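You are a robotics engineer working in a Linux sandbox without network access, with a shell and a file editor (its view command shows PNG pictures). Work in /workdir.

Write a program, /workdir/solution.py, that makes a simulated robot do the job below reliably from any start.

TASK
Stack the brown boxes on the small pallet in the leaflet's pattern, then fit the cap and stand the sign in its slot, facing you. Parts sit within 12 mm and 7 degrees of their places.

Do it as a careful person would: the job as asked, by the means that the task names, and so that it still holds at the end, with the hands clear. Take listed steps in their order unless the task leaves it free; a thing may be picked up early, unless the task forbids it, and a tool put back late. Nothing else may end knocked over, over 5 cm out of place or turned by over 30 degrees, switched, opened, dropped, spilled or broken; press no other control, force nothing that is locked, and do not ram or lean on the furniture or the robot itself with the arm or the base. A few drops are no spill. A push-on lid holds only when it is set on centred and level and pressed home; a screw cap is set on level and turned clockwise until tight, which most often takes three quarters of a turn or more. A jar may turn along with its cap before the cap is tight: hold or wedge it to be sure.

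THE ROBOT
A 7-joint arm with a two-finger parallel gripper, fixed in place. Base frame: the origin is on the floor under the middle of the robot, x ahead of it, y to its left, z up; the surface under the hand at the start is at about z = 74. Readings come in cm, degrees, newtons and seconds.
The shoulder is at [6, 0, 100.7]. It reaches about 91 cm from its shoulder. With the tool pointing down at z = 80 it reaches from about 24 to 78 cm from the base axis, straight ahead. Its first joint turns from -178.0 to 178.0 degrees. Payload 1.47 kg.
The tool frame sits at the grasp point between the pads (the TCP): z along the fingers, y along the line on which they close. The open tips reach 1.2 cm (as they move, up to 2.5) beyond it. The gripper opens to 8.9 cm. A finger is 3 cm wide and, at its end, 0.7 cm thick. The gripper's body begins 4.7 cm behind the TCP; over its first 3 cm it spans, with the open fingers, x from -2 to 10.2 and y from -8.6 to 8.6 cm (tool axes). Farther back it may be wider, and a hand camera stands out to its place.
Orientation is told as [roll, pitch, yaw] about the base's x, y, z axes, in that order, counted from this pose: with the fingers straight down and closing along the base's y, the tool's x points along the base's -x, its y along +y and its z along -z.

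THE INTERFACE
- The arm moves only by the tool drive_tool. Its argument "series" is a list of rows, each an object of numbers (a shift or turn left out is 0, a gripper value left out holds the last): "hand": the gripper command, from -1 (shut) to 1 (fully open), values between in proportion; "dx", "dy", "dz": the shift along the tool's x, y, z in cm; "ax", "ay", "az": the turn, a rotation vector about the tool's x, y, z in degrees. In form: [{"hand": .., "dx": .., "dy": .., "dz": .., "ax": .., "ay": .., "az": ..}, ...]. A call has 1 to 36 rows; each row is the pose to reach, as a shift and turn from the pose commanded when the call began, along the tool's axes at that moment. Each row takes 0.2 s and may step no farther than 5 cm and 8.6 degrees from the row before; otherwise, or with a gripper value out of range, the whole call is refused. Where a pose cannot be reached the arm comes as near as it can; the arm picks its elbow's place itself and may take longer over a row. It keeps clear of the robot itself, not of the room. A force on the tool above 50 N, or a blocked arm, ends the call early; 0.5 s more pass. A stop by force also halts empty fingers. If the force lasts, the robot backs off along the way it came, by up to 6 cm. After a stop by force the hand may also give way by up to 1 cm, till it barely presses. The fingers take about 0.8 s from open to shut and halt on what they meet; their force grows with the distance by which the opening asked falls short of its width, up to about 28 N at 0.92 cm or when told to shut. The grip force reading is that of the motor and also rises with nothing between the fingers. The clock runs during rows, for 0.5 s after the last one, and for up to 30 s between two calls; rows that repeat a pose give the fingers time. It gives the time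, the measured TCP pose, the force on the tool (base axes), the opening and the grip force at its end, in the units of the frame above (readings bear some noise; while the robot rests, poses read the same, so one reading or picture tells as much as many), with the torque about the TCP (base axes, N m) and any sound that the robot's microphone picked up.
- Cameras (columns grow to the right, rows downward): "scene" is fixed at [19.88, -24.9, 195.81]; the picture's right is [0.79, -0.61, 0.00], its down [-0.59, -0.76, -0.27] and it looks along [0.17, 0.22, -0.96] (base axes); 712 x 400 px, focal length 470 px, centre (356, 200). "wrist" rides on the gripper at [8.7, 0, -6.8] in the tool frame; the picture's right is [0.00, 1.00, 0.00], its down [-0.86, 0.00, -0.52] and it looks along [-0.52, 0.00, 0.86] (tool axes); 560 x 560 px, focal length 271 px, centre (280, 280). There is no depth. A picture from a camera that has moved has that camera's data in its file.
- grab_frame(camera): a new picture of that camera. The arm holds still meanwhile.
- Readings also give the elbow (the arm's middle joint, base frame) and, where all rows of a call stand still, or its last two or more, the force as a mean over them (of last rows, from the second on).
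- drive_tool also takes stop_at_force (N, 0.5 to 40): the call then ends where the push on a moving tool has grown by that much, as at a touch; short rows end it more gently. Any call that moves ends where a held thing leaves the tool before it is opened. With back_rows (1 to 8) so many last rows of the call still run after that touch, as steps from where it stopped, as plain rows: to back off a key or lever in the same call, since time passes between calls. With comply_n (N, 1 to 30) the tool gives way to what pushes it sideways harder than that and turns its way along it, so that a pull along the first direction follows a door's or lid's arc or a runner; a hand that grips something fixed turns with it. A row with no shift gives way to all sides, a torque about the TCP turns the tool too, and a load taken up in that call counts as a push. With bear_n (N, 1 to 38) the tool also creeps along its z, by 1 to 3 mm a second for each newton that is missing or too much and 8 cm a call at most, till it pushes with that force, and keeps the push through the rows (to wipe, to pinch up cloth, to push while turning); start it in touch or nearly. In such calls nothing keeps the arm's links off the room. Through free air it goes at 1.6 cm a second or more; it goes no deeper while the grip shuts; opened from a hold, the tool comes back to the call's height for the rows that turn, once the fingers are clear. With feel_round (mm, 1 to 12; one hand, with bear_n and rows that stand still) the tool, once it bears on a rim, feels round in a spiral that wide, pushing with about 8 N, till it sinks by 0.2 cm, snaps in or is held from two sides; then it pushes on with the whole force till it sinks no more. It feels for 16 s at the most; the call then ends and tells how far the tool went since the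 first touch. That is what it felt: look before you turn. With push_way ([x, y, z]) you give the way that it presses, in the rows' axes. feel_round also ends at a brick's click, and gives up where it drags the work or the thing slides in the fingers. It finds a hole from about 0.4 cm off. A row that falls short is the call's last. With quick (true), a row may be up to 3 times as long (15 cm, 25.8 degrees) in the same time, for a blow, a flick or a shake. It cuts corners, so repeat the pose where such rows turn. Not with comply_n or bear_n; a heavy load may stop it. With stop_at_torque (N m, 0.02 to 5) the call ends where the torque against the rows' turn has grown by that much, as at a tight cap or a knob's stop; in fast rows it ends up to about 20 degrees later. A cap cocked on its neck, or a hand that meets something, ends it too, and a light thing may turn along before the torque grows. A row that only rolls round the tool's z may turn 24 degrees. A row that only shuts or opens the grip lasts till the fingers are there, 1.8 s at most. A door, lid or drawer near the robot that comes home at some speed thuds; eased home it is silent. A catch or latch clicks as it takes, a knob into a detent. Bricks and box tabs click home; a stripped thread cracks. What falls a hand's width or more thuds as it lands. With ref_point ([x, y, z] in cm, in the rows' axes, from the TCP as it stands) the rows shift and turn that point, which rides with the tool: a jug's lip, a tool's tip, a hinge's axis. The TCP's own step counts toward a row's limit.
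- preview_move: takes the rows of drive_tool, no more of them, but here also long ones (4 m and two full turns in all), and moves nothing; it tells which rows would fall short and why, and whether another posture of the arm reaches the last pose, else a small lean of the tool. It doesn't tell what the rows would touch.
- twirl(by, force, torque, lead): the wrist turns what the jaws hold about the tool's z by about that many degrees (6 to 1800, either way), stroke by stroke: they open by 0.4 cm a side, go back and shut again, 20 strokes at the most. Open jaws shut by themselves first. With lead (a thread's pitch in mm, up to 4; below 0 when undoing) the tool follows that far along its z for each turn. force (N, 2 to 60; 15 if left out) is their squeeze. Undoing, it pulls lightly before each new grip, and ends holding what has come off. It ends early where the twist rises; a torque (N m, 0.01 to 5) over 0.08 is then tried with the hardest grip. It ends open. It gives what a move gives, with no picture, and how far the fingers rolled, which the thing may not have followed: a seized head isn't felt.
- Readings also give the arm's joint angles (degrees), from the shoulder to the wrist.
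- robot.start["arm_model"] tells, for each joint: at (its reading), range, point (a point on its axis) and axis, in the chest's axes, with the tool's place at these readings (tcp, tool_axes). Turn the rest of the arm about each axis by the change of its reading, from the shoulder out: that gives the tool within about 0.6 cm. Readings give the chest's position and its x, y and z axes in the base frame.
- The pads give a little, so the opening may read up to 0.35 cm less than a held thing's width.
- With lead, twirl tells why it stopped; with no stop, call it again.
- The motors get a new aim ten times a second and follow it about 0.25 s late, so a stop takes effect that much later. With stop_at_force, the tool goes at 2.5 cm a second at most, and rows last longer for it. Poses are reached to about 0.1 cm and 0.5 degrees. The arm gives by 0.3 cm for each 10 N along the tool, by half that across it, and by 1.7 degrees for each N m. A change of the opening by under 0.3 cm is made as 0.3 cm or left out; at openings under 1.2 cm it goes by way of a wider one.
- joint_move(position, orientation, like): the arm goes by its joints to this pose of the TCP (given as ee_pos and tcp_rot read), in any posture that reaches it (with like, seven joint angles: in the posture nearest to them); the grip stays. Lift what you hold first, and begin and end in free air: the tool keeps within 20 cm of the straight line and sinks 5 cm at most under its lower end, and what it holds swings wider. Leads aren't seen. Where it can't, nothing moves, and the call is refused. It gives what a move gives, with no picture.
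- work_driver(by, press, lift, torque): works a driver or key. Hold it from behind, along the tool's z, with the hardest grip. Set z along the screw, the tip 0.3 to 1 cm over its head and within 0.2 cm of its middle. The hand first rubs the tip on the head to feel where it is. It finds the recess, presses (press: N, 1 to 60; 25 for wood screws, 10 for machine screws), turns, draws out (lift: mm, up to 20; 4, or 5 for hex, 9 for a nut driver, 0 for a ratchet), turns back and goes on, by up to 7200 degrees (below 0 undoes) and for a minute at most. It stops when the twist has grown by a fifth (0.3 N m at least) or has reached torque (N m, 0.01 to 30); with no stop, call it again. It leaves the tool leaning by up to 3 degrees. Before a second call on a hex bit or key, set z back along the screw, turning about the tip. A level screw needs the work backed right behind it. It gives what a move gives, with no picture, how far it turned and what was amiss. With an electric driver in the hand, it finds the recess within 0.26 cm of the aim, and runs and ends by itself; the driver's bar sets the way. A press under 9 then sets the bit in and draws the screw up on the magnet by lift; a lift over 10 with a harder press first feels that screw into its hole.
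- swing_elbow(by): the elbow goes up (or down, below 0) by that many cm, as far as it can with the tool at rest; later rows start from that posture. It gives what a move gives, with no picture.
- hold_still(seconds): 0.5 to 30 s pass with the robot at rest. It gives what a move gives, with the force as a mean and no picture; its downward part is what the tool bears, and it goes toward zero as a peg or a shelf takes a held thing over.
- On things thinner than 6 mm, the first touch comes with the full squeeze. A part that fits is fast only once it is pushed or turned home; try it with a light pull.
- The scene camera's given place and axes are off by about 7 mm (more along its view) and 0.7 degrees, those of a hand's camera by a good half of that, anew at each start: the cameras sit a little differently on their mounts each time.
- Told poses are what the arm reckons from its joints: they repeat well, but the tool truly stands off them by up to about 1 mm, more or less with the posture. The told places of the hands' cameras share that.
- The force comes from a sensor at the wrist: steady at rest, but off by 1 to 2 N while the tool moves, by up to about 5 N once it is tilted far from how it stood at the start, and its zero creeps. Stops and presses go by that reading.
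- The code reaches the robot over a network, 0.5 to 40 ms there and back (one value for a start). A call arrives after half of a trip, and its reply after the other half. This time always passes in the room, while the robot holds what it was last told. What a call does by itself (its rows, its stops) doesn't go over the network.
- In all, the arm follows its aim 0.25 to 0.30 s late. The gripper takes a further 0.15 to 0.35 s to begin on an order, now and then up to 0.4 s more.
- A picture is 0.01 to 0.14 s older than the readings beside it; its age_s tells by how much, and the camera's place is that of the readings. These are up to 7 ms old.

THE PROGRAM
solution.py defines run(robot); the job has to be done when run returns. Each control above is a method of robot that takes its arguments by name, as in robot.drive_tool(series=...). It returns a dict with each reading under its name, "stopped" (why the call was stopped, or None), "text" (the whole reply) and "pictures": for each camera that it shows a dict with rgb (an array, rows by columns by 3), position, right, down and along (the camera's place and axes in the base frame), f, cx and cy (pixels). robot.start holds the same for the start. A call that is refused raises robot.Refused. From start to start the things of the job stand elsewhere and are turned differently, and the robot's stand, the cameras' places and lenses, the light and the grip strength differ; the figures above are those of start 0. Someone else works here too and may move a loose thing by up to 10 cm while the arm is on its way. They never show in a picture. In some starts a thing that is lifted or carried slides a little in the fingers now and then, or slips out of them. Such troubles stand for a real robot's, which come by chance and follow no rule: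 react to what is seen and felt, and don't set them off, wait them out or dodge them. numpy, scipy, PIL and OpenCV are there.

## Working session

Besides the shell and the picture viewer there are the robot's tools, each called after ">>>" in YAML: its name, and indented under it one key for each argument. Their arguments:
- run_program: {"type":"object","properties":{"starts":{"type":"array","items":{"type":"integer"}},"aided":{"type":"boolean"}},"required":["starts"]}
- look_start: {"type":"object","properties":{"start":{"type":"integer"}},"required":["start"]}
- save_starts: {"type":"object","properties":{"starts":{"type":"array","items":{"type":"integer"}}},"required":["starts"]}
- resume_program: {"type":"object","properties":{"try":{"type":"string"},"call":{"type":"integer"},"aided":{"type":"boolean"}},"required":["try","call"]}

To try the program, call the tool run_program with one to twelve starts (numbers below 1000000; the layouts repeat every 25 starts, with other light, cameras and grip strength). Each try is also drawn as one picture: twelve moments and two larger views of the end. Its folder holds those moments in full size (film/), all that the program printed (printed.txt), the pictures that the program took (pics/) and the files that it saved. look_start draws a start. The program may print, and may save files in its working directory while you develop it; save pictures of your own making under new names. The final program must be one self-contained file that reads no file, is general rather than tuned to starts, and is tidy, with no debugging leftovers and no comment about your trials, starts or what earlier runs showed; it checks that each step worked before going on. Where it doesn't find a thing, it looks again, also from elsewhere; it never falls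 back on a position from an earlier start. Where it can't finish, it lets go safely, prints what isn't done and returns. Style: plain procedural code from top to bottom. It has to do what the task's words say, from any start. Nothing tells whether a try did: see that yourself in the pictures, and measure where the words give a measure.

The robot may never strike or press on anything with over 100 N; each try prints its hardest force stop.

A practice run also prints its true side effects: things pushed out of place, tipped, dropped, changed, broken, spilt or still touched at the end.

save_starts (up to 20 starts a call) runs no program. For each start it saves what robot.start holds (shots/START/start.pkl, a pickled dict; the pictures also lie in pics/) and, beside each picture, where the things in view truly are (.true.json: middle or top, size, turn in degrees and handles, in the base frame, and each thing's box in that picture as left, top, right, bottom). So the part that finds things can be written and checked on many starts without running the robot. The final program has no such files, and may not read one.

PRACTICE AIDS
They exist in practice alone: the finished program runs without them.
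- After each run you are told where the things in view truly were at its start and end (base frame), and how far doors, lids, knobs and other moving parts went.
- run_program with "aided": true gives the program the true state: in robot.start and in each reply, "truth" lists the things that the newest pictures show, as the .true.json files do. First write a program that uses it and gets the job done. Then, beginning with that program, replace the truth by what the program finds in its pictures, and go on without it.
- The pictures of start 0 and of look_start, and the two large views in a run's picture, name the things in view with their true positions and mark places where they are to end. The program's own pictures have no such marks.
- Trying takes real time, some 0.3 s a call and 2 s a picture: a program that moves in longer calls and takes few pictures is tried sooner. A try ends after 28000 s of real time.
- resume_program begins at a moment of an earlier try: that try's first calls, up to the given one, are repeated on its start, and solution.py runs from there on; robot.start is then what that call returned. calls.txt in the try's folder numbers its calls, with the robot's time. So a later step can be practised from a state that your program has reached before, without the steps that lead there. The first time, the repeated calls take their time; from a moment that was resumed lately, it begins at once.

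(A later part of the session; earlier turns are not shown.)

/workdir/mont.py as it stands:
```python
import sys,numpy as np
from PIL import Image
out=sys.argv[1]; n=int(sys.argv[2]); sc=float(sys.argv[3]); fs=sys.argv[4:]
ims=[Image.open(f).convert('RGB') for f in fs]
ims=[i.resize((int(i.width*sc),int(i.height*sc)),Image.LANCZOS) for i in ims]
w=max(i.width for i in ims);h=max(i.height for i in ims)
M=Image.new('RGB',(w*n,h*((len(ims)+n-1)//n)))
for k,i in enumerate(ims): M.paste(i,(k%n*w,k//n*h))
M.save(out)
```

View /workdir/pics/m.png

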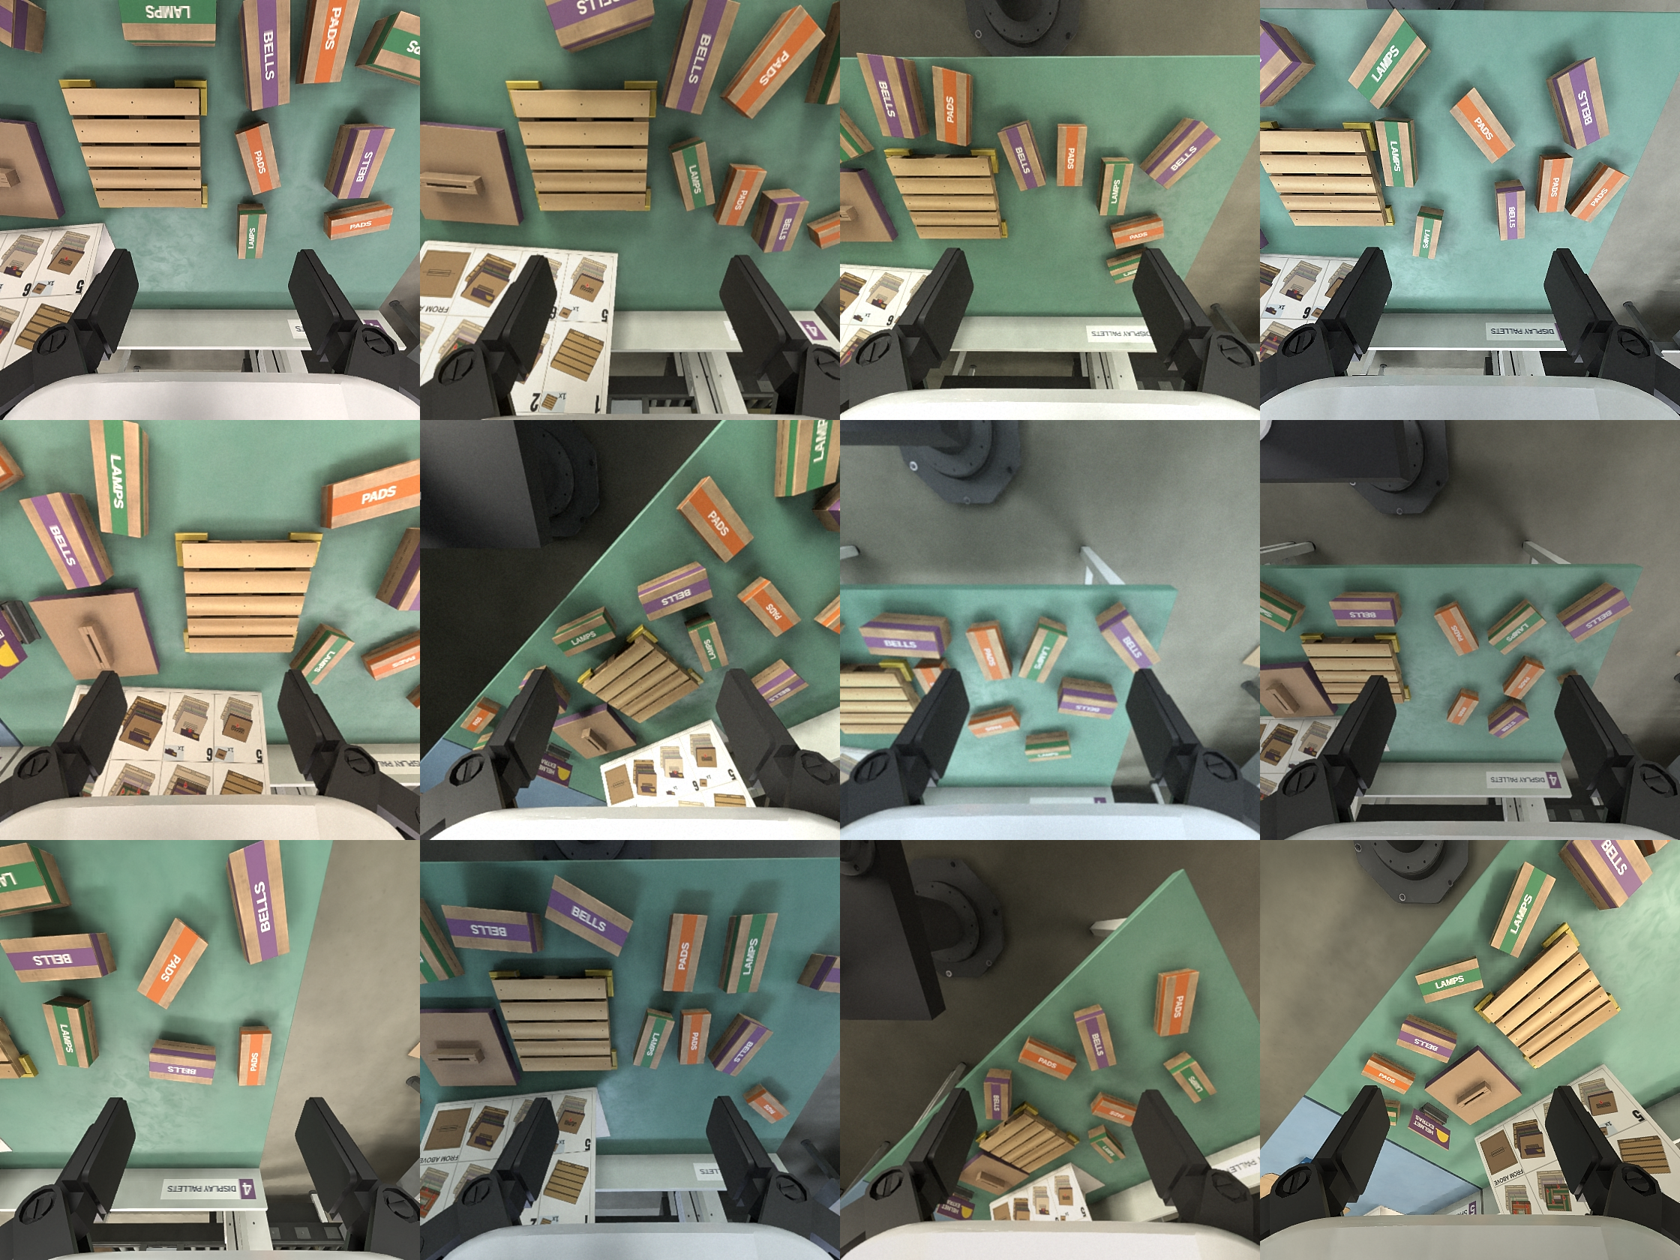

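```bash
mkdir -p /workdir/dev; cd /workdir; cat > dev/lib0.py <<'E'
import numpy as np, json, pickle
from scipy.spatial.transform import Rotation as Rot
np.set_printoptions(precision=3,suppress=True,linewidth=200)
R0=np.diag([-1.,1,-1]); SH=np.array([6,0,100.7])
CP=np.array([8.65,0,-6.82]); CR=np.array([[0,1,0],[-0.8562,0,-0.5167],[-0.5167,0,0.8562]]).T
class G: pass
g=G(); g.shots=[]
def rpy(R): return Rot.from_matrix(R@R0.T).as_euler('xyz',degrees=True).tolist()
def rot(ax,a): return Rot.from_euler(ax,a,degrees=True).as_matrix()
def wrap(a,p=360): return (a+p/2)%p-p/2
def note(o):
    g.o=o; g.p=np.array(o['ee_pos']); g.R=rot('xyz',o['tcp_rot'])@R0; g.q=np.array(o['joint angles']); return o
def like(p,R):
    z=R[:,2]; F=p-24.7*z-SH; u=F-z*(F@z)
    az=np.degrees(np.arctan2(F[1],F[0]))
    Rl=rot('z',-az)@R
    return [az,0,0,100,0,70,float(np.clip(wrap(-np.degrees(np.arctan2(Rl[1,0],-Rl[1,1]))),-170,170))]
def jm(p,R):
    p=np.array(p,float)
    note(g.robot.joint_move(position=p.tolist(),orientation=rpy(R),like=like(p,R)))
def go(p,R=None,hand=None,step=3.,hold=1,**kw):
    p=np.array(p,float); R=g.R if R is None else R
    d=g.R.T@(p-g.p); a=Rot.from_matrix(g.R.T@R).as_rotvec(degrees=True)
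    n=int(max(1,np.ceil(np.linalg.norm(d)/step),np.ceil(np.linalg.norm(a)/8)))
    rows=[]
    for t in list(np.arange(1,n+1)/n)+[1]*hold:
        r=dict(zip(['dx','dy','dz','ax','ay','az'],map(float,np.r_[d*t,a*t])))
        if hand is not None: r['hand']=hand
        rows.append(r)
    return note(g.robot.drive_tool(series=rows,**kw))
def st(s):
    o=g.o; print(s,o['time'],g.p,o['tcp_rot'],'F',o['wrist_force'],'T',o['ft_torque'],'w',o['grip_width'],o['finger_force'],g.q,o['stopped'],list(o.get('pictures',{})))
def snap(tag,cam='wrist'):
    o=g.robot.grab_frame(camera=cam); w=o['pictures'][cam]
    Rt=np.array([w['right'],w['down'],w['along']]).T@CR.T
    if cam=='wrist': print('  snap',tag,'mount',Rt.T@(w['position']-g.p),Rot.from_matrix(g.R.T@Rt).as_rotvec(degrees=True),o['taken'])
    g.shots.append(dict(tag=tag,pic=w,truth=o.get('truth'),p=g.p,R=g.R,w=g.o['grip_width']))
    pickle.dump(g.shots,open('shots.pkl','wb'))
    return o.get('truth')
def find(T,name,p):
    return min([t for t in T if t['name']==name],key=lambda t:np.linalg.norm(np.array(t['centre'][:2])-p[:2]))
def down(h): return rot('z',h+180)@R0
E
cat dev/lib0.py - > solution.py <<'E'
def run(robot):
    g.robot=robot; note(robot.start)
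    jm([62,-5,100],down(0)); st('jm'); snap('a')
    note(robot.hold_still(seconds=0.5)); st('hold'); snap('b')
    print(robot.preview_move(series=[{'dx':10},{'dx':20},{'dx':30}]))
    T=robot.start['truth']
    for name,pp,slot,h in (('bell box',[35,-33],[44.4,-7.5],90),('pad box',[39,18],[55.6,-2.5],-90),('lamp box',[37,30],[47.5,0.6],0)):
        b=find(T,name,np.array(pp)); c=np.array(b['centre']); top=b['foot_top_z'][1]; H=top-74
        az=np.degrees(np.arctan2(c[1],c[0]-6)); hd=az+wrap(b['yaw']-az,180); R=down(hd)
        p=c+1.8*R[:,0]; p[2]=top-0.2
        jm(p+[0,0,10],R); st('hover')
        go(p+[0,0,10],R,hand=0.55,hold=3); st('preshape'); snap('hover')
        go(p,R,stop_at_force=8); st('down'); snap('down')
        go(p,R,hand=-1,hold=0); st('shut'); snap('shut')
        go(p+[0,0,12],R); st('up')
        note(robot.hold_still(seconds=1)); st('hold'); t=snap('held'); print(find(t,name,p))
        R=down(h); q=np.r_[slot,77+H-0.2]+1.8*R[:,0]
        go(q+[0,0,8],R); st('over'); t=snap('over'); print(find(t,name,q))
        go(q+[0,0,1],R); st('near')
        go(q-[0,0,.5],R,stop_at_force=4,step=.2); st('touch'); print(g.o['text'])
        go(g.p,R,hand=0.5,hold=0); st('open')
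        go(q+[0,0,10],R); st('up'); t=snap('placed'); print(find(t,name,q))
E
```

```text
(no output)
```

>>> run_program:
  starts: [0]
  aided: true

```text
start 0: the program ran to its end; ended at 75 s after 56 calls; force stops 0; side effects: none; picture: runs/005_start0/film.png
truly, at the start (base frame, cm): bell box middle [73.0, 3.3, 76.6], turned -149.0 degrees; bell box middle [53.4, 46.3, 76.6], turned -176.0 degrees; bell box middle [35.2, -33.1, 76.6], turned 7.0 degrees; bell box middle [34.6, 41.4, 76.6], turned -104.0 degrees; lamp box middle [32.0, 6.0, 76.1], turned -112.0 degrees; lamp box middle [37.1, 30.6, 76.1], turned -3.0 degrees; lamp box middle [32.8, -18.9, 76.1], turned 145.0 degrees; lamp box middle [55.9, -55.4, 76.1], turned -28.0 degrees; pad box middle [38.9, 18.5, 75.6], turned -23.0 degrees; pad box middle [66.7, 18.2, 75.6], turned -16.0 degrees; pad box middle [57.0, 33.7, 75.6], turned 141.0 degrees; pad box middle [40.6, -45.8, 75.6], turned 100.0 degrees; pallet cap middle [54.7, -26.1, 76.3], turned -89.0 degrees; header sign middle [54.0, -45.5, 78.5], turned 0.0 degrees; small pallet middle [50.0, -5.0, 75.5], turned -90.0 degrees
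truly, at the end (base frame, cm): bell box middle [73.0, 3.3, 76.6], turned -149.0 degrees; bell box middle [53.4, 46.3, 76.6], turned -176.0 degrees; bell box middle [44.5, -7.6, 79.6], turned 90.0 degrees; bell box middle [34.6, 41.4, 76.6], turned -104.0 degrees; lamp box middle [32.0, 6.0, 76.1], turned -112.0 degrees; lamp box middle [47.4, 0.6, 79.1], turned 0.0 degrees; lamp box middle [32.8, -18.9, 76.1], turned 145.0 degrees; lamp box middle [55.9, -55.4, 76.1], turned -28.0 degrees; pad box middle [55.7, -2.6, 78.6], turned -90.0 degrees; pad box middle [66.7, 18.2, 75.6], turned -16.0 degrees; pad box middle [57.0, 33.7, 75.6], turned 141.0 degrees; pad box middle [40.6, -45.8, 75.6], turned 100.0 degrees; pallet cap middle [54.7, -26.1, 76.3], turned -89.0 degrees; header sign middle [54.0, -45.5, 78.5], turned 0.0 degrees; small pallet middle [50.0, -5.0, 75.5], turned -90.0 degrees; leaflet middle [80.3, -30.1, 87.3], turned -104.0 degrees
[0.02, -0.01, -0.01] w 4.92 27.9 [ 31.8  15.2  10.7 133.1  -5.3  32.1  49.3] None []
  snap shut mount [ 8.707  0.079 -6.85 ] [ 0.047 -0.058 -0.031] 
up 63.8 [38.83 30.52 90.05] [0.3, -0.1, 176.9] F [-0.2, 0.0, -0.7] T [0.0, -0.04, 0.01] w 4.92 27.6 [ 30.7   0.9  12.3 127.5  -0.4  51.9  46.4] None []
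hold 65.3 [38.84 30.51 90.03] [0.3, -0.1, 176.8] F [0.0, -0.1, -0.7] T [0.02, -0.02, 0.01] w 4.92 27.3 [ 30.7   0.9  12.3 127.5  -0.4  51.9  46.4] None []
  snap held mount [ 8.728  0.048 -6.812] [ 0.054 -0.041 -0.045] 
{'name': 'lamp box', 'centre': [36.9, 30.6, 88.1], 'size': [11.0, 5.0, 4.2], 'yaw': -3.0, 'tilt': 0, 'foot_top_z': [86.0, 90.2]}
over 68.3 [49.4   0.58 88.95] [-0.1, 0.0, -179.9] F [-0.1, 0.1, -0.6] T [-0.02, -0.04, 0.0] w 4.92 27.2 [ 10.1  -1.   -9.4 131.7  -0.1  49.3   0.7] None []
  snap over mount [ 8.708  0.075 -6.811] [-0.015 -0.011  0.003] 
{'name': 'lamp box', 'centre': [47.5, 0.5, 87.0], 'size': [11.0, 5.0, 4.2], 'yaw': 0.0, 'tilt': 0, 'foot_top_z': [84.9, 89.1]}
near 69.7 [49.33  0.66 81.92] [-0.1, 0.0, -179.9] F [-0.1, -0.1, -0.7] T [0.01, -0.03, 0.0] w 4.92 27.4 [  9.9   7.1  -9.  135.7   1.9  37.3  -0.7] None []
touch 71.7 [49.31  0.62 81.01] [0.0, 0.0, -179.9] F [0.2, 0.1, 0.2] T [-0.04, 0.03, 0.0] w 4.92 28.4 [  9.7   8.3  -8.9 135.9   2.3  35.8  -1. ] stopped in row 7: the force on the tool changed by as much as was asked; the commanded pose now lies on the row's line, as far along as the tool got []
time: 71.7
ee_pos: [49.31, 0.62, 81.01]
tcp_rot: [0.0, 0.0, -179.9]
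wrist_force: [0.2, 0.1, 0.2]
ft_torque: [-0.04, 0.03, 0.0]
grip_width: 4.92
finger_force: 28.4
joint angles: [9.7, 8.3, -8.9, 135.9, 2.3, 35.8, -1.0]
elbow: [15.43, 0.78, 128.92]
joints allow a turn about the tool's z of: [180.0, -180.0]
chest position: [-0.0, 0.0, 100.7]
chest axes: [[1.0, 0.0, 0.0], [0.0, 1.0, 0.0], [0.0, 0.0, 1.0]]
stopped in row 7: the force on the tool changed by as much as was asked; the commanded pose now lies on the row's line, as far along as the tool got
open 73.0 [49.31  0.62 81.01] [0.0, 0.0, -179.9] F [0.1, 0.1, 0.3] T [-0.01, 0.01, 0.0] w 6.6 0.0 [  9.7   8.3  -8.9 135.9   2.3  35.8  -1. ] None []
up 74.5 [49.25  0.57 91.02] [0.0, 0.1, 179.6] F [-0.1, 0.2, 0.1] T [-0.02, -0.01, 0.0] w 6.64 0.0 [  9.7  -3.2  -8.9 130.3  -0.6  52.7   1.6] None []
  snap placed mount [ 8.706  0.078 -6.825] [ 0.075 -0.06   0.01 ] 
{'name': 'lamp box', 'centre': [47.4, 0.6, 79.1], 'size': [11.0, 5.0, 4.2], 'yaw': 0.0, 'tilt': 0, 'foot_top_z': [77.0, 81.2]}
```

```bash
cd /workdir; head -24 runs/005_start0/printed.txt | cut -c1-700; grep -E "^(hold|touch)" runs/005_start0/printed.txt | cut -c1-120; grep mount runs/005_start0/printed.txt | awk '{print $2,$5,$6,$7}' | tr '\n' ';'; python3 mont.py pics/m.png 3 1 $(ls runs/005_start0/pics/*wrist.png | sed -n '4p;5p;7p;14p;20p;21p')
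```

```text
jm 3.4 [62.01 -5.03 99.98] [-0.2, -0.2, 179.9] F [0.1, -0.2, 0.2] T [0.03, 0.01, 0.0] w 8.88 0.0 [-3.  17.2 -2.5 89.6  0.9 73.4 -5.6] None []
  snap a mount [ 8.704  0.029 -6.823] [-0.016 -0.016 -0.04 ] 
hold 4.5 [62.   -4.99 99.99] [-0.1, -0.2, -180.0] F [-0.2, 0.1, 0.1] T [-0.02, -0.04, 0.0] w 8.88 0.1 [-3.  17.2 -2.5 89.6  0.9 73.4 -5.7] None []
  snap b mount [ 8.716  0.052 -6.831] [ 0.038 -0.003 -0.051] 
{'stopped': None, 'text': 'would fall short: row 2, 3 (row 2: the arm is stretched; short by 8.3 cm and 0.0 degrees; no clear posture reaches the last pose from here)', 'would fall short': 'row 2, 3 (row 2: the arm is stretched; short by 8.3 cm and 0.0 degrees; no clear posture reaches the last pose from here)', 'truth': [{'name': 'bell box', 'centre': [73.0, 3.3, 76.6], 'size': [11.0, 5.0, 5.2], 'yaw': -149.0, 'tilt': 0, 'foot_top_z': [74.0, 79.2]}, {'name': 'bell box', 'centre': [53.4, 46.3, 76.6], 'size': [11.0, 5.0, 5.2], 'yaw': -176.0, 'tilt': 0, 'foot_top_z': [74.0, 79.2]}, {'name': 'bell box', 'centre': [35.2, -33.1, 76.6], 'size': [11.0, 5.0, 5.2], 'yaw': 7.0, 'tilt': 0, 'foot_top_z'
hover 7.0 [ 37.05 -32.8   88.97] [-0.1, 0.1, -173.0] F [0.1, 0.0, 0.0] T [-0.01, 0.03, 0.0] w 8.88 0.0 [-41.    2.2  -5.7 127.8   0.4  50.  -54. ] None []
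preshape 9.2 [ 36.9  -32.95  88.99] [-0.1, 0.1, -173.0] F [0.0, 0.1, 0.2] T [-0.01, -0.01, 0.0] w 6.88 0.0 [-41.1   2.3  -5.8 127.8   0.5  50.  -54.3] None []
  snap hover mount [ 8.724  0.082 -6.849] [ 0.038 -0.094 -0.032] 
down 13.9 [ 36.95 -32.9   79.04] [0.2, -0.3, -173.0] F [0.0, 0.0, 0.2] T [0.0, -0.01, -0.01] w 6.88 0.1 [-45.   13.9  -1.7 132.4   0.1  33.7 -53.7] None []
  snap down mount [ 8.706  0.106 -6.821] [ 0.022 -0.035 -0.054] 
shut 15.8 [ 37.04 -32.91  79.04] [-0.2, 0.1, -173.0] F [-0.6, 0.7, 2.7] T [0.04, 0.01, -0.01] w 4.92 26.9 [-45.3  14.   -1.4 132.2   1.   34.  -54.5] None []
  snap shut mount [ 8.687  0.097 -6.854] [ 0.023 -0.05  -0.035] 
up 17.4 [ 36.91 -32.8   90.96] [0.2, -0.2, -172.9] F [0.0, 0.2, -1.3] T [-0.02, -0.04, 0.0] w 4.92 27.1 [-44.5   0.3  -2.1 126.6  -0.3  53.  -53.4] None []
hold 18.9 [ 36.92 -32.81  90.97] [0.3, -0.1, -172.9] F [0.0, -0.1, -1.0] T [0.02, -0.03, 0.0] w 4.92 27.1 [-44.5   0.2  -2.1 126.6  -0.3  53.  -53.5] None []
  snap held mount [ 8.706  0.086 -6.819] [ 0.042 -0.094  0.028] 
{'name': 'bell box', 'centre': [35.1, -33.1, 88.5], 'size': [11.0, 5.0, 5.2], 'yaw': 7.0, 'tilt': 1, 'foot_top_z': [85.9, 91.1]}
over 21.9 [44.43 -5.73 90.04] [0.0, 0.1, -90.1] F [-0.1, -0.2, -1.0] T [0.05, -0.02, 0.0] w 4.92 27.5 [ -20.2  -10.6   11.5  139.7    2.9   50.7 -100.7] None []
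  snap over mount [ 8.586  0.103 -6.83 ] [0.015 0.031 0.002] 
{'name': 'bell box', 'centre': [44.5, -7.6, 87.6], 'size': [11.0, 5.0, 5.2], 'yaw': 90.0, 'tilt': 0, 'foot_top_z': [85.0, 90.2]}
near 23.2 [44.44 -5.65 82.98] [0.0, 0.1, -90.2] F [-0.1, -0.1, -0.8] T [0.03, -0.01, 0.01] w 4.92 27.1 [-20.   -2.   11.6 144.5   0.9  37.4 -98.9] None []
touch 25.2 [44.52 -5.71 82.08] [0.0, 0.1, -90.2] F [-0.3, 0.0, 0.6] T [0.03, 0.01, -0.01] w 4.92 27.6 [-20.   -0.4  11.5 144.6   0.3  35.8 -98.6] stopped in row 7: the force on the tool changed by as much as was asked; the commanded pose now lies on the row's line, as far along as the tool got []
time: 25.2
ee_pos: [44.52, -5.71, 82.08]
tcp_rot: [0.0, 0.1, -90.2]
hold 4.5 [62.   -4.99 99.99] [-0.1, -0.2, -180.0] F [-0.2, 0.1, 0.1] T [-0.02, -0.04, 0.0] w 8.88 0.1 [-3.  17.2 -2.5 89
hold 18.9 [ 36.92 -32.81  90.97] [0.3, -0.1, -172.9] F [0.0, -0.1, -1.0] T [0.02, -0.03, 0.0] w 4.92 27.1 [-44.5   0.2  
touch 25.2 [44.52 -5.71 82.08] [0.0, 0.1, -90.2] F [-0.3, 0.0, 0.6] T [0.03, 0.01, -0.01] w 4.92 27.6 [-20.   -0.4  11.5
hold 43.2 [40.54 17.83 89.07] [0.2, 0.1, 156.6] F [-0.1, -0.3, -0.4] T [0.04, -0.04, 0.0] w 4.88 26.4 [ 26.8  -9.3   0.6
touch 49.4 [55.68 -4.29 79.95] [0.1, 0.0, 89.9] F [-0.5, 0.1, 0.8] T [-0.04, -0.04, -0.01] w 4.88 26.9 [  7.8  20.2 -13.
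hold 65.3 [38.84 30.51 90.03] [0.3, -0.1, 176.8] F [0.0, -0.1, -0.7] T [0.02, -0.02, 0.01] w 4.92 27.3 [ 30.7   0.9  12.
touch 71.7 [49.31  0.62 81.01] [0.0, 0.0, -179.9] F [0.2, 0.1, 0.2] T [-0.04, 0.03, 0.0] w 4.92 28.4 [  9.7   8.3  -8.9 
a 8.704 0.029 -6.823];b 8.716 0.052 -6.831];hover 8.724 0.082 -6.849];down 8.706 0.106 -6.821];shut 8.687 0.097 -6.854];held 8.706 0.086 -6.819];over 8.586 0.103 -6.83;placed 8.584 0.051 -6.82;hover 8.715 0.049 -6.826];down 8.716 0.034 -6.861];shut 8.743 0.036 -6.805];held 8.713 0.04 -6.802];over 8.727 -0.052 -6.857];placed 8.734 -0.049 -6.809];hover 8.72 0.069 -6.85;down 8.725 0.058 -6.845];shut 8.707 0.079 -6.85;held 8.728 0.048 -6.812];over 8.708 0.075 -6.811];placed 8.706 0.078 -6.825];
```

View /workdir/pics/m.png

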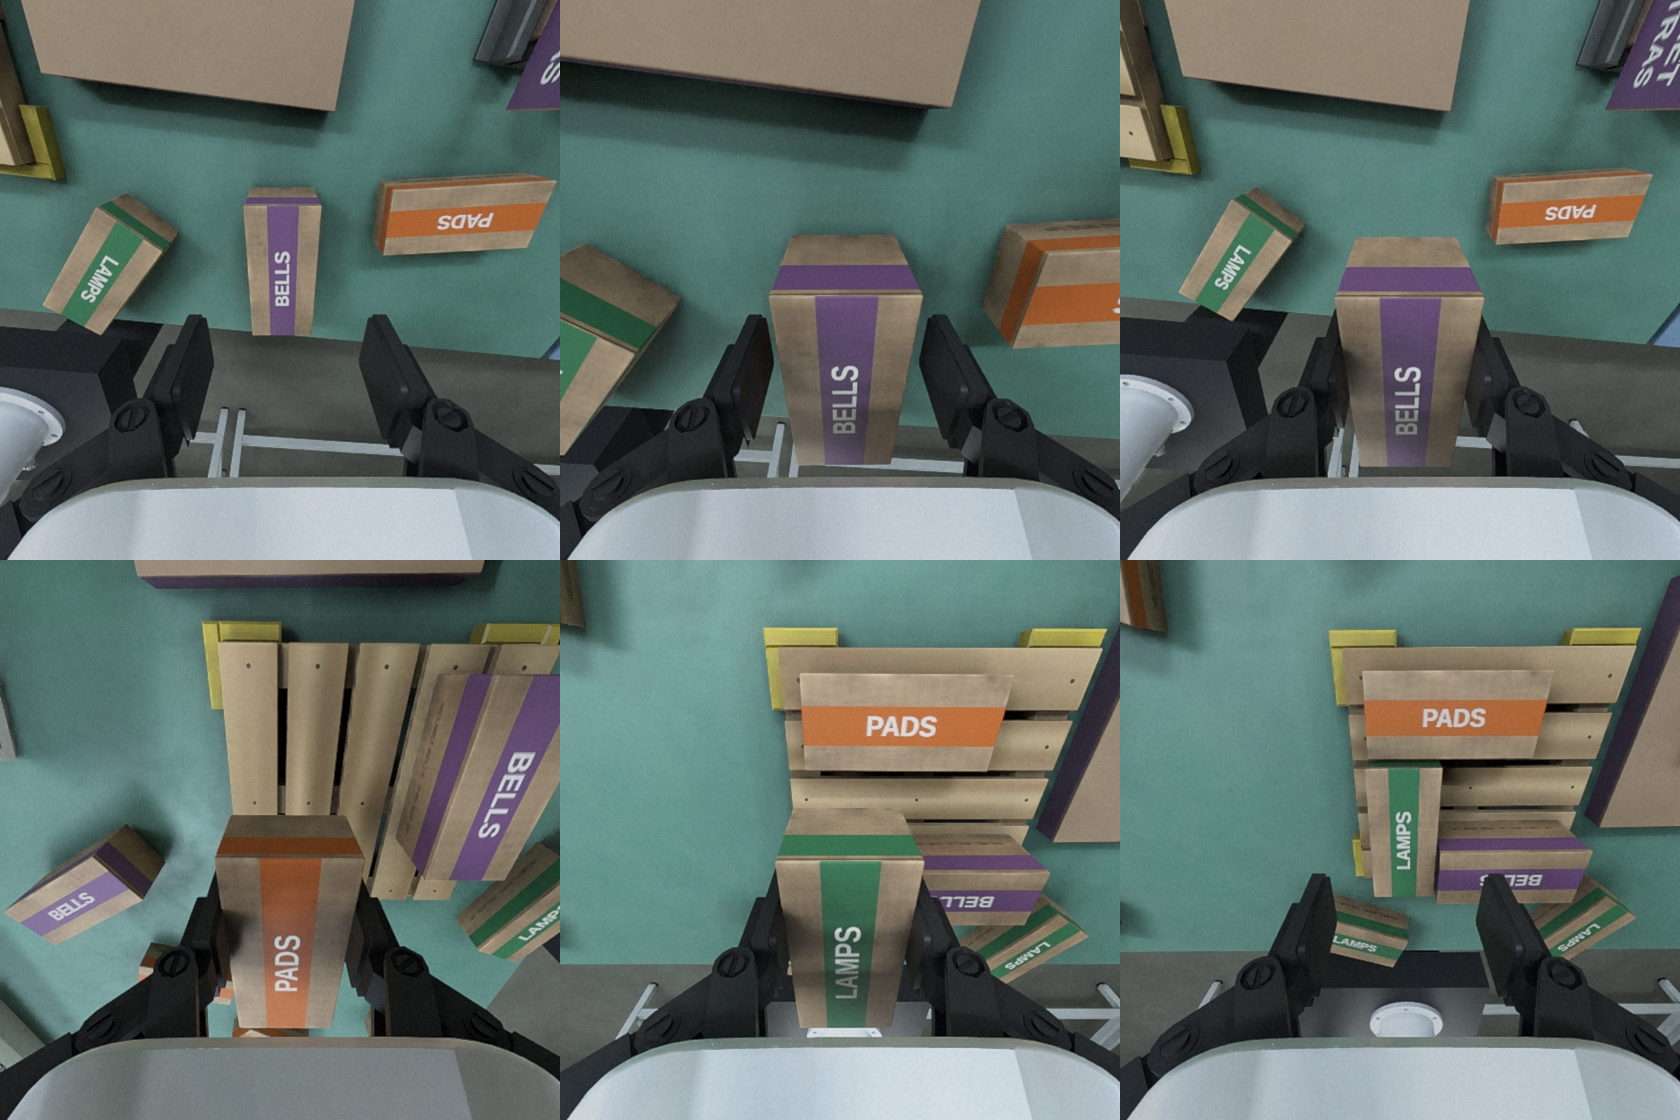

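```bash
cd /workdir; cat dev/lib0.py - > solution.py <<'E'
import builtins
def print(*a): pass
def pose(h,t): return rot('z',h)@rot('y',-t)@down(0)
def view(tag,p,R):
    try: jm(p,R)
    except g.robot.Refused as e: builtins.print('refused',tag,p,e); return []
    return snap(tag)
def run(robot):
    g.robot=robot; note(robot.start); T=[]
    for az in (70,35,0,-35,-70):
        T+=view('survey',SH+rot('z',az)@[48,0,11],pose(az,30))
    snap('scene','scene')
    P=find(T,'small pallet',SH); c=np.array(P['centre']); az=np.degrees(np.arctan2(c[1],c[0]-6))
    for h,t in ((-120,0),(0,25),(120,10)):
        R=pose(az+h,t); view('cal',c+[0,0,1.5]-R@(CP+CR@[0,-7,27]),R)
    C=find(T,'pallet cap',SH); c=np.array(C['centre']); az=np.degrees(np.arctan2(c[1],c[0]-6))
    R=pose(az+wrap(C['yaw']-az,180),0); view('cap',c+[0,0,14],R)
    C=find(T,'header sign',SH); c=np.array(C['centre']); az=np.degrees(np.arctan2(c[1],c[0]-6))
    R=pose(az,40); view('sign',c-R@(CP+CR@[0,-6,22]),R)
    C=find(T,'leaflet',SH); c=np.array(C['centre']); 
    R=pose(C['yaw']+90,80); view('leaf',c-R@(CP+CR@[0,-3,22]),R)
E
```

```text
(no output)
```

>>> run_program:
  starts: [100,101,102,103,107,112,116,119]
  aided: true

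```text
start 100: the program crashed; ended at 28 s after 20 calls; force stops 0; side effects: none; picture: runs/006_start100/film.png
truly, at the start (base frame, cm): bell box middle [73.0, 3.3, 76.6], turned -149.0 degrees; bell box middle [53.4, 46.3, 76.6], turned -176.0 degrees; bell box middle [35.2, -33.1, 76.6], turned 7.0 degrees; bell box middle [34.6, 41.4, 76.6], turned -104.0 degrees; lamp box middle [32.0, 6.0, 76.1], turned -112.0 degrees; lamp box middle [37.1, 30.6, 76.1], turned -3.0 degrees; lamp box middle [32.8, -18.9, 76.1], turned 145.0 degrees; lamp box middle [55.9, -55.4, 76.1], turned -28.0 degrees; pad box middle [38.9, 18.5, 75.6], turned -23.0 degrees; pad box middle [66.7, 18.2, 75.6], turned -16.0 degrees; pad box middle [57.0, 33.7, 75.6], turned 141.0 degrees; pad box middle [40.6, -45.8, 75.6], turned 100.0 degrees; pallet cap middle [54.7, -26.1, 76.3], turned -89.0 degrees; header sign middle [54.0, -45.5, 78.5], turned 0.0 degrees
truly, at the end (base frame, cm): bell box middle [73.0, 3.3, 76.6], turned -149.0 degrees; bell box middle [53.4, 46.3, 76.6], turned -176.0 degrees; bell box middle [35.2, -33.1, 76.6], turned 7.0 degrees; bell box middle [34.6, 41.4, 76.6], turned -104.0 degrees; lamp box middle [32.0, 6.0, 76.1], turned -112.0 degrees; lamp box middle [37.1, 30.6, 76.1], turned -3.0 degrees; lamp box middle [32.8, -18.9, 76.1], turned 145.0 degrees; lamp box middle [55.9, -55.4, 76.1], turned -28.0 degrees; pad box middle [38.9, 18.5, 75.6], turned -23.0 degrees; pad box middle [66.7, 18.2, 75.6], turned -16.0 degrees; pad box middle [57.0, 33.7, 75.6], turned 141.0 degrees; pad box middle [40.6, -45.8, 75.6], turned 100.0 degrees; pallet cap middle [54.7, -26.1, 76.3], turned -89.0 degrees; header sign middle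 [54.0, -45.5, 78.5], turned 0.0 degrees; small pallet middle [50.0, -5.0, 75.5], turned -90.0 degrees; leaflet middle [80.3, -30.1, 87.3], turned -104.0 degrees
refused cal [41.014 -3.979 94.756] it found no way there; nothing moved
Traceback (most recent call last):
  File "solution.py", line 62, in run
    C=find(T,'leaflet',SH); c=np.array(C['centre']);
  File "solution.py", line 41, in find
    return min([t for t in T if t['name']==name],key=lambda t:np.linalg.norm(np.array(t['centre'][:2])-p[:2]))
ValueError: min() iterable argument is empty

start 101: the program crashed; ended at 26 s after 21 calls; force stops 0; side effects: none; picture: runs/006_start101/film.png
truly, at the start (base frame, cm): bell box middle [39.9, 19.1, 76.6], turned 154.0 degrees; bell box middle [32.7, 63.6, 76.6], turned 82.0 degrees; bell box middle [62.1, 0.4, 76.6], turned -135.0 degrees; bell box middle [2.0, 61.1, 76.6], turned 23.0 degrees; lamp box middle [26.9, 31.3, 76.1], turned -27.0 degrees; lamp box middle [13.7, 53.8, 76.1], turned -16.0 degrees; lamp box middle [51.4, 10.6, 76.1], turned 49.0 degrees; lamp box middle [73.9, -15.0, 76.1], turned 51.0 degrees; pad box middle [34.8, 42.4, 75.6], turned 28.0 degrees; pad box middle [59.7, 57.4, 75.6], turned 169.0 degrees; pad box middle [19.3, 68.2, 75.6], turned -166.0 degrees; pad box middle [92.8, 7.5, 75.6], turned 101.0 degrees; pallet cap middle [72.1, 21.6, 76.3], turned -138.0 degrees; header sign middle [81.0, 9.6, 78.5], turned 45.0 degrees; small pallet middle [49.5, 35.4, 75.5], turned -45.0 degrees
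truly, at the end (base frame, cm): bell box middle [39.9, 19.1, 76.6], turned 154.0 degrees; bell box middle [32.7, 63.6, 76.6], turned 82.0 degrees; bell box middle [62.1, 0.4, 76.6], turned -135.0 degrees; bell box middle [2.0, 61.1, 76.6], turned 23.0 degrees; lamp box middle [26.9, 31.3, 76.1], turned -27.0 degrees; lamp box middle [13.7, 53.8, 76.1], turned -16.0 degrees; lamp box middle [51.4, 10.6, 76.1], turned 49.0 degrees; lamp box middle [73.9, -15.0, 76.1], turned 51.0 degrees; pad box middle [34.8, 42.4, 75.6], turned 28.0 degrees; pad box middle [59.7, 57.4, 75.6], turned 169.0 degrees; pad box middle [19.3, 68.2, 75.6], turned -166.0 degrees; pad box middle [92.8, 7.5, 75.6], turned 101.0 degrees; pallet cap middle [72.1, 21.6, 76.3], turned -138.0 degrees; header sign middle [81.0, 9.6, 78.5], turned 45.0 degrees; leaflet middle [89.4, 37.7, 87.3], turned -46.0 degrees; small pallet middle [49.5, 35.4, 75.5], turned -45.0 degrees
Traceback (most recent call last):
  File "solution.py", line 62, in run
    C=find(T,'leaflet',SH); c=np.array(C['centre']);
  File "solution.py", line 41, in find
    return min([t for t in T if t['name']==name],key=lambda t:np.linalg.norm(np.array(t['centre'][:2])-p[:2]))
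ValueError: min() iterable argument is empty

start 102: the program crashed; ended at 29 s after 21 calls; force stops 0; side effects: none; picture: runs/006_start102/film.png
truly, at the start (base frame, cm): bell box middle [37.2, 3.2, 76.6], turned 11.0 degrees; bell box middle [50.9, 20.0, 76.6], turned -177.0 degrees; bell box middle [31.4, -31.1, 76.6], turned 60.0 degrees; bell box middle [35.3, 37.0, 76.6], turned 68.0 degrees; lamp box middle [65.8, 4.3, 76.1], turned -177.0 degrees; lamp box middle [36.5, 22.6, 76.1], turned -102.0 degrees; lamp box middle [32.9, -8.7, 76.1], turned -90.0 degrees; lamp box middle [41.3, -65.1, 76.1], turned -168.0 degrees; pad box middle [34.3, 11.0, 75.6], turned 3.0 degrees; pad box middle [50.8, 4.3, 75.6], turned 20.0 degrees; pad box middle [63.3, 25.5, 75.6], turned 105.0 degrees; pad box middle [35.8, -45.9, 75.6], turned -28.0 degrees; pallet cap middle [53.1, -41.8, 76.3], turned -95.0 degrees; header sign middle [54.0, -55.5, 78.5], turned 0.0 degrees; small pallet middle [50.0, -15.0, 75.5], turned -90.0 degrees; leaflet middle [76.4, -46.4, 87.3], turned -85.0 degrees
truly, at the end (base frame, cm): bell box middle [37.2, 3.2, 76.6], turned 11.0 degrees; bell box middle [50.9, 20.0, 76.6], turned -177.0 degrees; bell box middle [31.4, -31.1, 76.6], turned 60.0 degrees; bell box middle [35.3, 37.0, 76.6], turned 68.0 degrees; lamp box middle [65.8, 4.3, 76.1], turned -177.0 degrees; lamp box middle [36.5, 22.6, 76.1], turned -102.0 degrees; lamp box middle [32.9, -8.7, 76.1], turned -90.0 degrees; lamp box middle [41.3, -65.1, 76.1], turned -168.0 degrees; pad box middle [34.3, 11.0, 75.6], turned 3.0 degrees; pad box middle [50.8, 4.3, 75.6], turned 20.0 degrees; pad box middle [63.3, 25.5, 75.6], turned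 105.0 degrees; pad box middle [35.8, -45.9, 75.6], turned -28.0 degrees; pallet cap middle [53.1, -41.8, 76.3], turned -95.0 degrees; header sign middle [54.0, -55.5, 78.5], turned 0.0 degrees; leaflet middle [76.4, -46.4, 87.3], turned -85.0 degrees; small pallet middle [50.0, -15.0, 75.5], turned -90.0 degrees
Traceback (most recent call last):
  File "solution.py", line 62, in run
    C=find(T,'leaflet',SH); c=np.array(C['centre']);
  File "solution.py", line 41, in find
    return min([t for t in T if t['name']==name],key=lambda t:np.linalg.norm(np.array(t['centre'][:2])-p[:2]))
ValueError: min() iterable argument is empty

start 103: the program crashed; ended at 29 s after 21 calls; force stops 0; side effects: none; picture: runs/006_start103/film.png
truly, at the start (base frame, cm): bell box middle [37.4, 4.9, 76.6], turned -12.0 degrees; bell box middle [62.2, 24.9, 76.6], turned 7.0 degrees; bell box middle [32.3, -6.5, 76.6], turned -75.0 degrees; bell box middle [43.7, 37.1, 76.6], turned 119.0 degrees; lamp box middle [53.0, 7.3, 76.1], turned 20.0 degrees; lamp box middle [36.3, 25.0, 76.1], turned 7.0 degrees; lamp box middle [34.3, -36.5, 76.1], turned -30.0 degrees; lamp box middle [36.4, -60.3, 76.1], turned -40.0 degrees; pad box middle [38.1, 15.1, 75.6], turned -33.0 degrees; pad box middle [57.3, 16.4, 75.6], turned -4.0 degrees; pad box middle [63.9, 39.8, 75.6], turned 123.0 degrees; pad box middle [59.9, -60.2, 75.6], turned -156.0 degrees; pallet cap middle [53.8, -33.0, 76.3], turned -95.0 degrees; header sign middle [54.0, -50.5, 78.5], turned 0.0 degrees; small pallet middle [50.0, -10.0, 75.5], turned -90.0 degrees
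truly, at the end (base frame, cm): bell box middle [37.4, 4.9, 76.6], turned -12.0 degrees; bell box middle [62.2, 24.9, 76.6], turned 7.0 degrees; bell box middle [32.3, -6.5, 76.6], turned -75.0 degrees; bell box middle [43.7, 37.1, 76.6], turned 119.0 degrees; lamp box middle [53.0, 7.3, 76.1], turned 20.0 degrees; lamp box middle [36.3, 25.0, 76.1], turned 7.0 degrees; lamp box middle [34.3, -36.5, 76.1], turned -30.0 degrees; lamp box middle [36.4, -60.3, 76.1], turned -40.0 degrees; pad box middle [38.1, 15.1, 75.6], turned -33.0 degrees; pad box middle [57.3, 16.4, 75.6], turned -4.0 degrees; pad box middle [63.9, 39.8, 75.6], turned 123.0 degrees; pad box middle [59.9, -60.2, 75.6], turned -156.0 degrees; pallet cap middle [53.8, -33.0, 76.3], turned -95.0 degrees; header sign middle [54.0, -50.5, 78.5], turned 0.0 degrees; small pallet middle [50.0, -10.0, 75.5], turned -90.0 degrees; leaflet middle [80.4, -27.8, 87.3], turned -95.0 degrees
Traceback (most recent call last):
  File "solution.py", line 62, in run
    C=find(T,'leaflet',SH); c=np.array(C['centre']);
  File "solution.py", line 41, in find
    return min([t for t in T if t['name']==name],key=lambda t:np.linalg.norm(np.array(t['centre'][:2])-p[:2]))
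ValueError: min() iterable argument is empty

start 107: the program crashed; ended at 26 s after 21 calls; force stops 0; side effects: none; picture: runs/006_start107/film.png
truly, at the start (base frame, cm): bell box middle [23.0, 43.8, 76.6], turned -66.0 degrees; bell box middle [46.0, 69.2, 76.6], turned -37.0 degrees; bell box middle [47.8, 16.7, 76.6], turned 23.0 degrees; bell box middle [8.0, 69.3, 76.6], turned 143.0 degrees; lamp box middle [34.3, 52.0, 76.1], turned -154.0 degrees; lamp box middle [3.4, 58.6, 76.1], turned -163.0 degrees; lamp box middle [31.6, 27.7, 76.1], turned 116.0 degrees; lamp box middle [69.6, -2.7, 76.1], turned 116.0 degrees; pad box middle [26.7, 62.2, 75.6], turned -131.0 degrees; pad box middle [12.6, 49.2, 75.6], turned 48.0 degrees; pad box middle [26.0, 77.9, 75.6], turned -26.0 degrees; pad box middle [58.0, -3.4, 75.6], turned 138.0 degrees; pallet cap middle [66.6, 26.4, 76.3], turned -153.0 degrees; header sign middle [77.4, 13.1, 78.5], turned 45.0 degrees
truly, at the end (base frame, cm): bell box middle [23.0, 43.8, 76.6], turned -66.0 degrees; bell box middle [46.0, 69.2, 76.6], turned -37.0 degrees; bell box middle [47.8, 16.7, 76.6], turned 23.0 degrees; bell box middle [8.0, 69.3, 76.6], turned 143.0 degrees; lamp box middle [34.3, 52.0, 76.1], turned -154.0 degrees; lamp box middle [3.4, 58.6, 76.1], turned -163.0 degrees; lamp box middle [31.6, 27.7, 76.1], turned 116.0 degrees; lamp box middle [69.6, -2.7, 76.1], turned 116.0 degrees; pad box middle [26.7, 62.2, 75.6], turned -131.0 degrees; pad box middle [12.6, 49.2, 75.6], turned 48.0 degrees; pad box middle [26.0, 77.9, 75.6], turned -26.0 degrees; pad box middle [58.0, -3.4, 75.6], turned 138.0 degrees; pallet cap middle [66.6, 26.4, 76.3], turned -153.0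 degrees; header sign middle [77.4, 13.1, 78.5], turned 45.0 degrees; small pallet middle [45.9, 38.9, 75.5], turned -45.0 degrees; leaflet middle [82.2, 48.4, 87.3], turned -52.0 degrees
Traceback (most recent call last):
  File "solution.py", line 62, in run
    C=find(T,'leaflet',SH); c=np.array(C['centre']);
  File "solution.py", line 41, in find
    return min([t for t in T if t['name']==name],key=lambda t:np.linalg.norm(np.array(t['centre'][:2])-p[:2]))
ValueError: min() iterable argument is empty

start 112: the program crashed; ended at 29 s after 21 calls; force stops 0; side effects: none; picture: runs/006_start112/film.png
truly, at the start (base frame, cm): bell box middle [35.1, 17.6, 76.6], turned -70.0 degrees; bell box middle [31.5, 50.4, 76.6], turned 57.0 degrees; bell box middle [58.2, -4.0, 76.6], turned 22.0 degrees; bell box middle [17.1, 42.8, 76.6], turned 67.0 degrees; lamp box middle [45.2, 39.1, 76.1], turned 16.0 degrees; lamp box middle [24.1, 59.9, 76.1], turned 118.0 degrees; lamp box middle [44.9, 5.5, 76.1], turned 140.0 degrees; lamp box middle [80.4, -12.9, 76.1], turned -146.0 degrees; pad box middle [24.2, 29.7, 75.6], turned 102.0 degrees; pad box middle [57.3, 50.0, 75.6], turned -119.0 degrees; pad box middle [13.9, 54.2, 75.6], turned -138.0 degrees; pad box middle [67.7, -12.1, 75.6], turned 49.0 degrees; pallet cap middle [73.7, 11.5, 76.3], turned -50.0 degrees; header sign middle [84.5, -1.0, 78.5], turned 45.0 degrees; small pallet middle [53.0, 24.8, 75.5], turned -45.0 degrees
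truly, at the end (base frame, cm): bell box middle [35.1, 17.6, 76.6], turned -70.0 degrees; bell box middle [31.5, 50.4, 76.6], turned 57.0 degrees; bell box middle [58.2, -4.0, 76.6], turned 22.0 degrees; bell box middle [17.1, 42.8, 76.6], turned 67.0 degrees; lamp box middle [45.2, 39.1, 76.1], turned 16.0 degrees; lamp box middle [24.1, 59.9, 76.1], turned 118.0 degrees; lamp box middle [44.9, 5.5, 76.1], turned 140.0 degrees; lamp box middle [80.4, -12.9, 76.1], turned -146.0 degrees; pad box middle [24.2, 29.7, 75.6], turned 102.0 degrees; pad box middle [57.3, 50.0, 75.6], turned -119.0 degrees; pad box middle [13.9, 54.2, 75.6], turned -138.0 degrees; pad box middle [67.7, -12.1, 75.6], turned 49.0 degrees; pallet cap middle [73.7, 11.5, 76.3], turned -50.0 degrees; header sign middle [84.5, -1.0, 78.5], turned 45.0 degrees; small pallet middle [53.0, 24.8, 75.5], turned -45.0 degrees; leaflet middle [94.0, 30.9, 87.3], turned -51.0 degrees
Traceback (most recent call last):
  File "solution.py", line 62, in run
    C=find(T,'leaflet',SH); c=np.array(C['centre']);
  File "solution.py", line 41, in find
    return min([t for t in T if t['name']==name],key=lambda t:np.linalg.norm(np.array(t['centre'][:2])-p[:2]))
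ValueError: min() iterable argument is empty

start 116: the program crashed; ended at 28 s after 21 calls; force stops 0; side effects: none; picture: runs/006_start116/film.png
truly, at the start (base frame, cm): bell box middle [33.7, 33.3, 76.6], turned -6.0 degrees; bell box middle [49.5, 75.2, 76.6], turned -147.0 degrees; bell box middle [61.7, 11.1, 76.6], turned 31.0 degrees; bell box middle [18.6, 53.8, 76.6], turned 20.0 degrees; lamp box middle [52.7, 61.4, 76.1], turned 37.0 degrees; lamp box middle [28.5, 76.1, 76.1], turned -136.0 degrees; lamp box middle [49.4, 17.9, 76.1], turned -164.0 degrees; lamp box middle [77.4, -0.9, 76.1], turned -50.0 degrees; pad box middle [24.1, 44.6, 75.6], turned 64.0 degrees; pad box middle [39.3, 61.6, 75.6], turned -114.0 degrees; pad box middle [12.0, 67.5, 75.6], turned 11.0 degrees; pad box middle [69.2, 5.1, 75.6], turned 43.0 degrees; pallet cap middle [70.2, 26.5, 76.3], turned 49.0 degrees; header sign middle [84.5, 13.1, 78.5], turned 45.0 degrees
truly, at the end (base frame, cm): bell box middle [33.7, 33.3, 76.6], turned -6.0 degrees; bell box middle [49.5, 75.2, 76.6], turned -147.0 degrees; bell box middle [61.7, 11.1, 76.6], turned 31.0 degrees; bell box middle [18.6, 53.8, 76.6], turned 20.0 degrees; lamp box middle [52.7, 61.4, 76.1], turned 37.0 degrees; lamp box middle [28.5, 76.1, 76.1], turned -136.0 degrees; lamp box middle [49.4, 17.9, 76.1], turned -164.0 degrees; lamp box middle [77.4, -0.9, 76.1], turned -50.0 degrees; pad box middle [24.1, 44.6, 75.6], turned 64.0 degrees; pad box middle [39.3, 61.6, 75.6], turned -114.0 degrees; pad box middle [12.0, 67.5, 75.6], turned 11.0 degrees; pad box middle [69.2, 5.1, 75.6], turned 43.0 degrees; pallet cap middle [70.2, 26.5, 76.3], turned 49.0 degrees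; header sign middle [84.5, 13.1, 78.5], turned 45.0 degrees; leaflet middle [86.8, 43.6, 87.3], turned -46.0 degrees; small pallet middle [53.0, 38.9, 75.5], turned -45.0 degrees
Traceback (most recent call last):
  File "solution.py", line 62, in run
    C=find(T,'leaflet',SH); c=np.array(C['centre']);
  File "solution.py", line 41, in find
    return min([t for t in T if t['name']==name],key=lambda t:np.linalg.norm(np.array(t['centre'][:2])-p[:2]))
ValueError: min() iterable argument is empty

start 119: the program ran to its end; ended at 32 s after 23 calls; force stops 0; side effects: none; picture: runs/006_start119/film.png
truly, at the start (base frame, cm): bell box middle [35.3, -11.8, 76.6], turned -143.0 degrees; bell box middle [78.6, -2.8, 76.6], turned 144.0 degrees; bell box middle [4.3, -46.2, 76.6], turned -59.0 degrees; bell box middle [60.4, 11.6, 76.6], turned -5.0 degrees; lamp box middle [56.7, -44.1, 76.1], turned -133.0 degrees; lamp box middle [50.4, 4.1, 76.1], turned -57.0 degrees; lamp box middle [23.5, -23.2, 76.1], turned 26.0 degrees; lamp box middle [-2.8, -64.8, 76.1], turned -136.0 degrees; pad box middle [50.8, -19.3, 75.6], turned -126.0 degrees; pad box middle [56.7, -4.4, 75.6], turned 45.0 degrees; pad box middle [64.2, -19.1, 75.6], turned -153.0 degrees; pad box middle [-1.1, -52.6, 75.6], turned 135.0 degrees; pallet cap middle [20.2, -57.7, 76.3], turned -137.0 degrees; header sign middle [9.6, -66.8, 78.5], turned -45.0 degrees; small pallet middle [35.4, -35.3, 75.5], turned -135.0 degrees; leaflet middle [39.6, -74.2, 87.3], turned -142.0 degrees
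truly, at the end (base frame, cm): bell box middle [35.3, -11.8, 76.6], turned -143.0 degrees; bell box middle [78.6, -2.8, 76.6], turned 144.0 degrees; bell box middle [4.3, -46.2, 76.6], turned -59.0 degrees; bell box middle [60.4, 11.6, 76.6], turned -5.0 degrees; lamp box middle [56.7, -44.1, 76.1], turned -133.0 degrees; lamp box middle [50.4, 4.1, 76.1], turned -57.0 degrees; lamp box middle [23.5, -23.2, 76.1], turned 26.0 degrees; lamp box middle [-2.8, -64.8, 76.1], turned -136.0 degrees; pad box middle [50.8, -19.3, 75.6], turned -126.0 degrees; pad box middle [56.7, -4.4, 75.6], turned 45.0 degrees; pad box middle [64.2, -19.1, 75.6], turned -153.0 degrees; pad box middle [-1.1, -52.6, 75.6], turned 135.0 degrees; pallet cap middle [20.2, -57.7, 76.3], turned -137.0 degrees; header sign middle [9.6, -66.8, 78.5], turned -45.0 degrees; leaflet middle [39.6, -74.2, 87.3], turned -142.0 degrees; small pallet middle [35.4, -35.3, 75.5], turned -135.0 degrees
```

```bash
cd /workdir; python3 mont.py pics/m.png 3 1 $(ls runs/006_start101/pics/*wrist.png | sed -n '2,4p;7,11p') $(ls runs/006_start119/pics/*wrist.png | tail -1); df -h . | tail -1; du -sh runs/006_start101
```

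```text
/dev/vda        252G  1.6G   80G   2% /
20M	runs/006_start101
```

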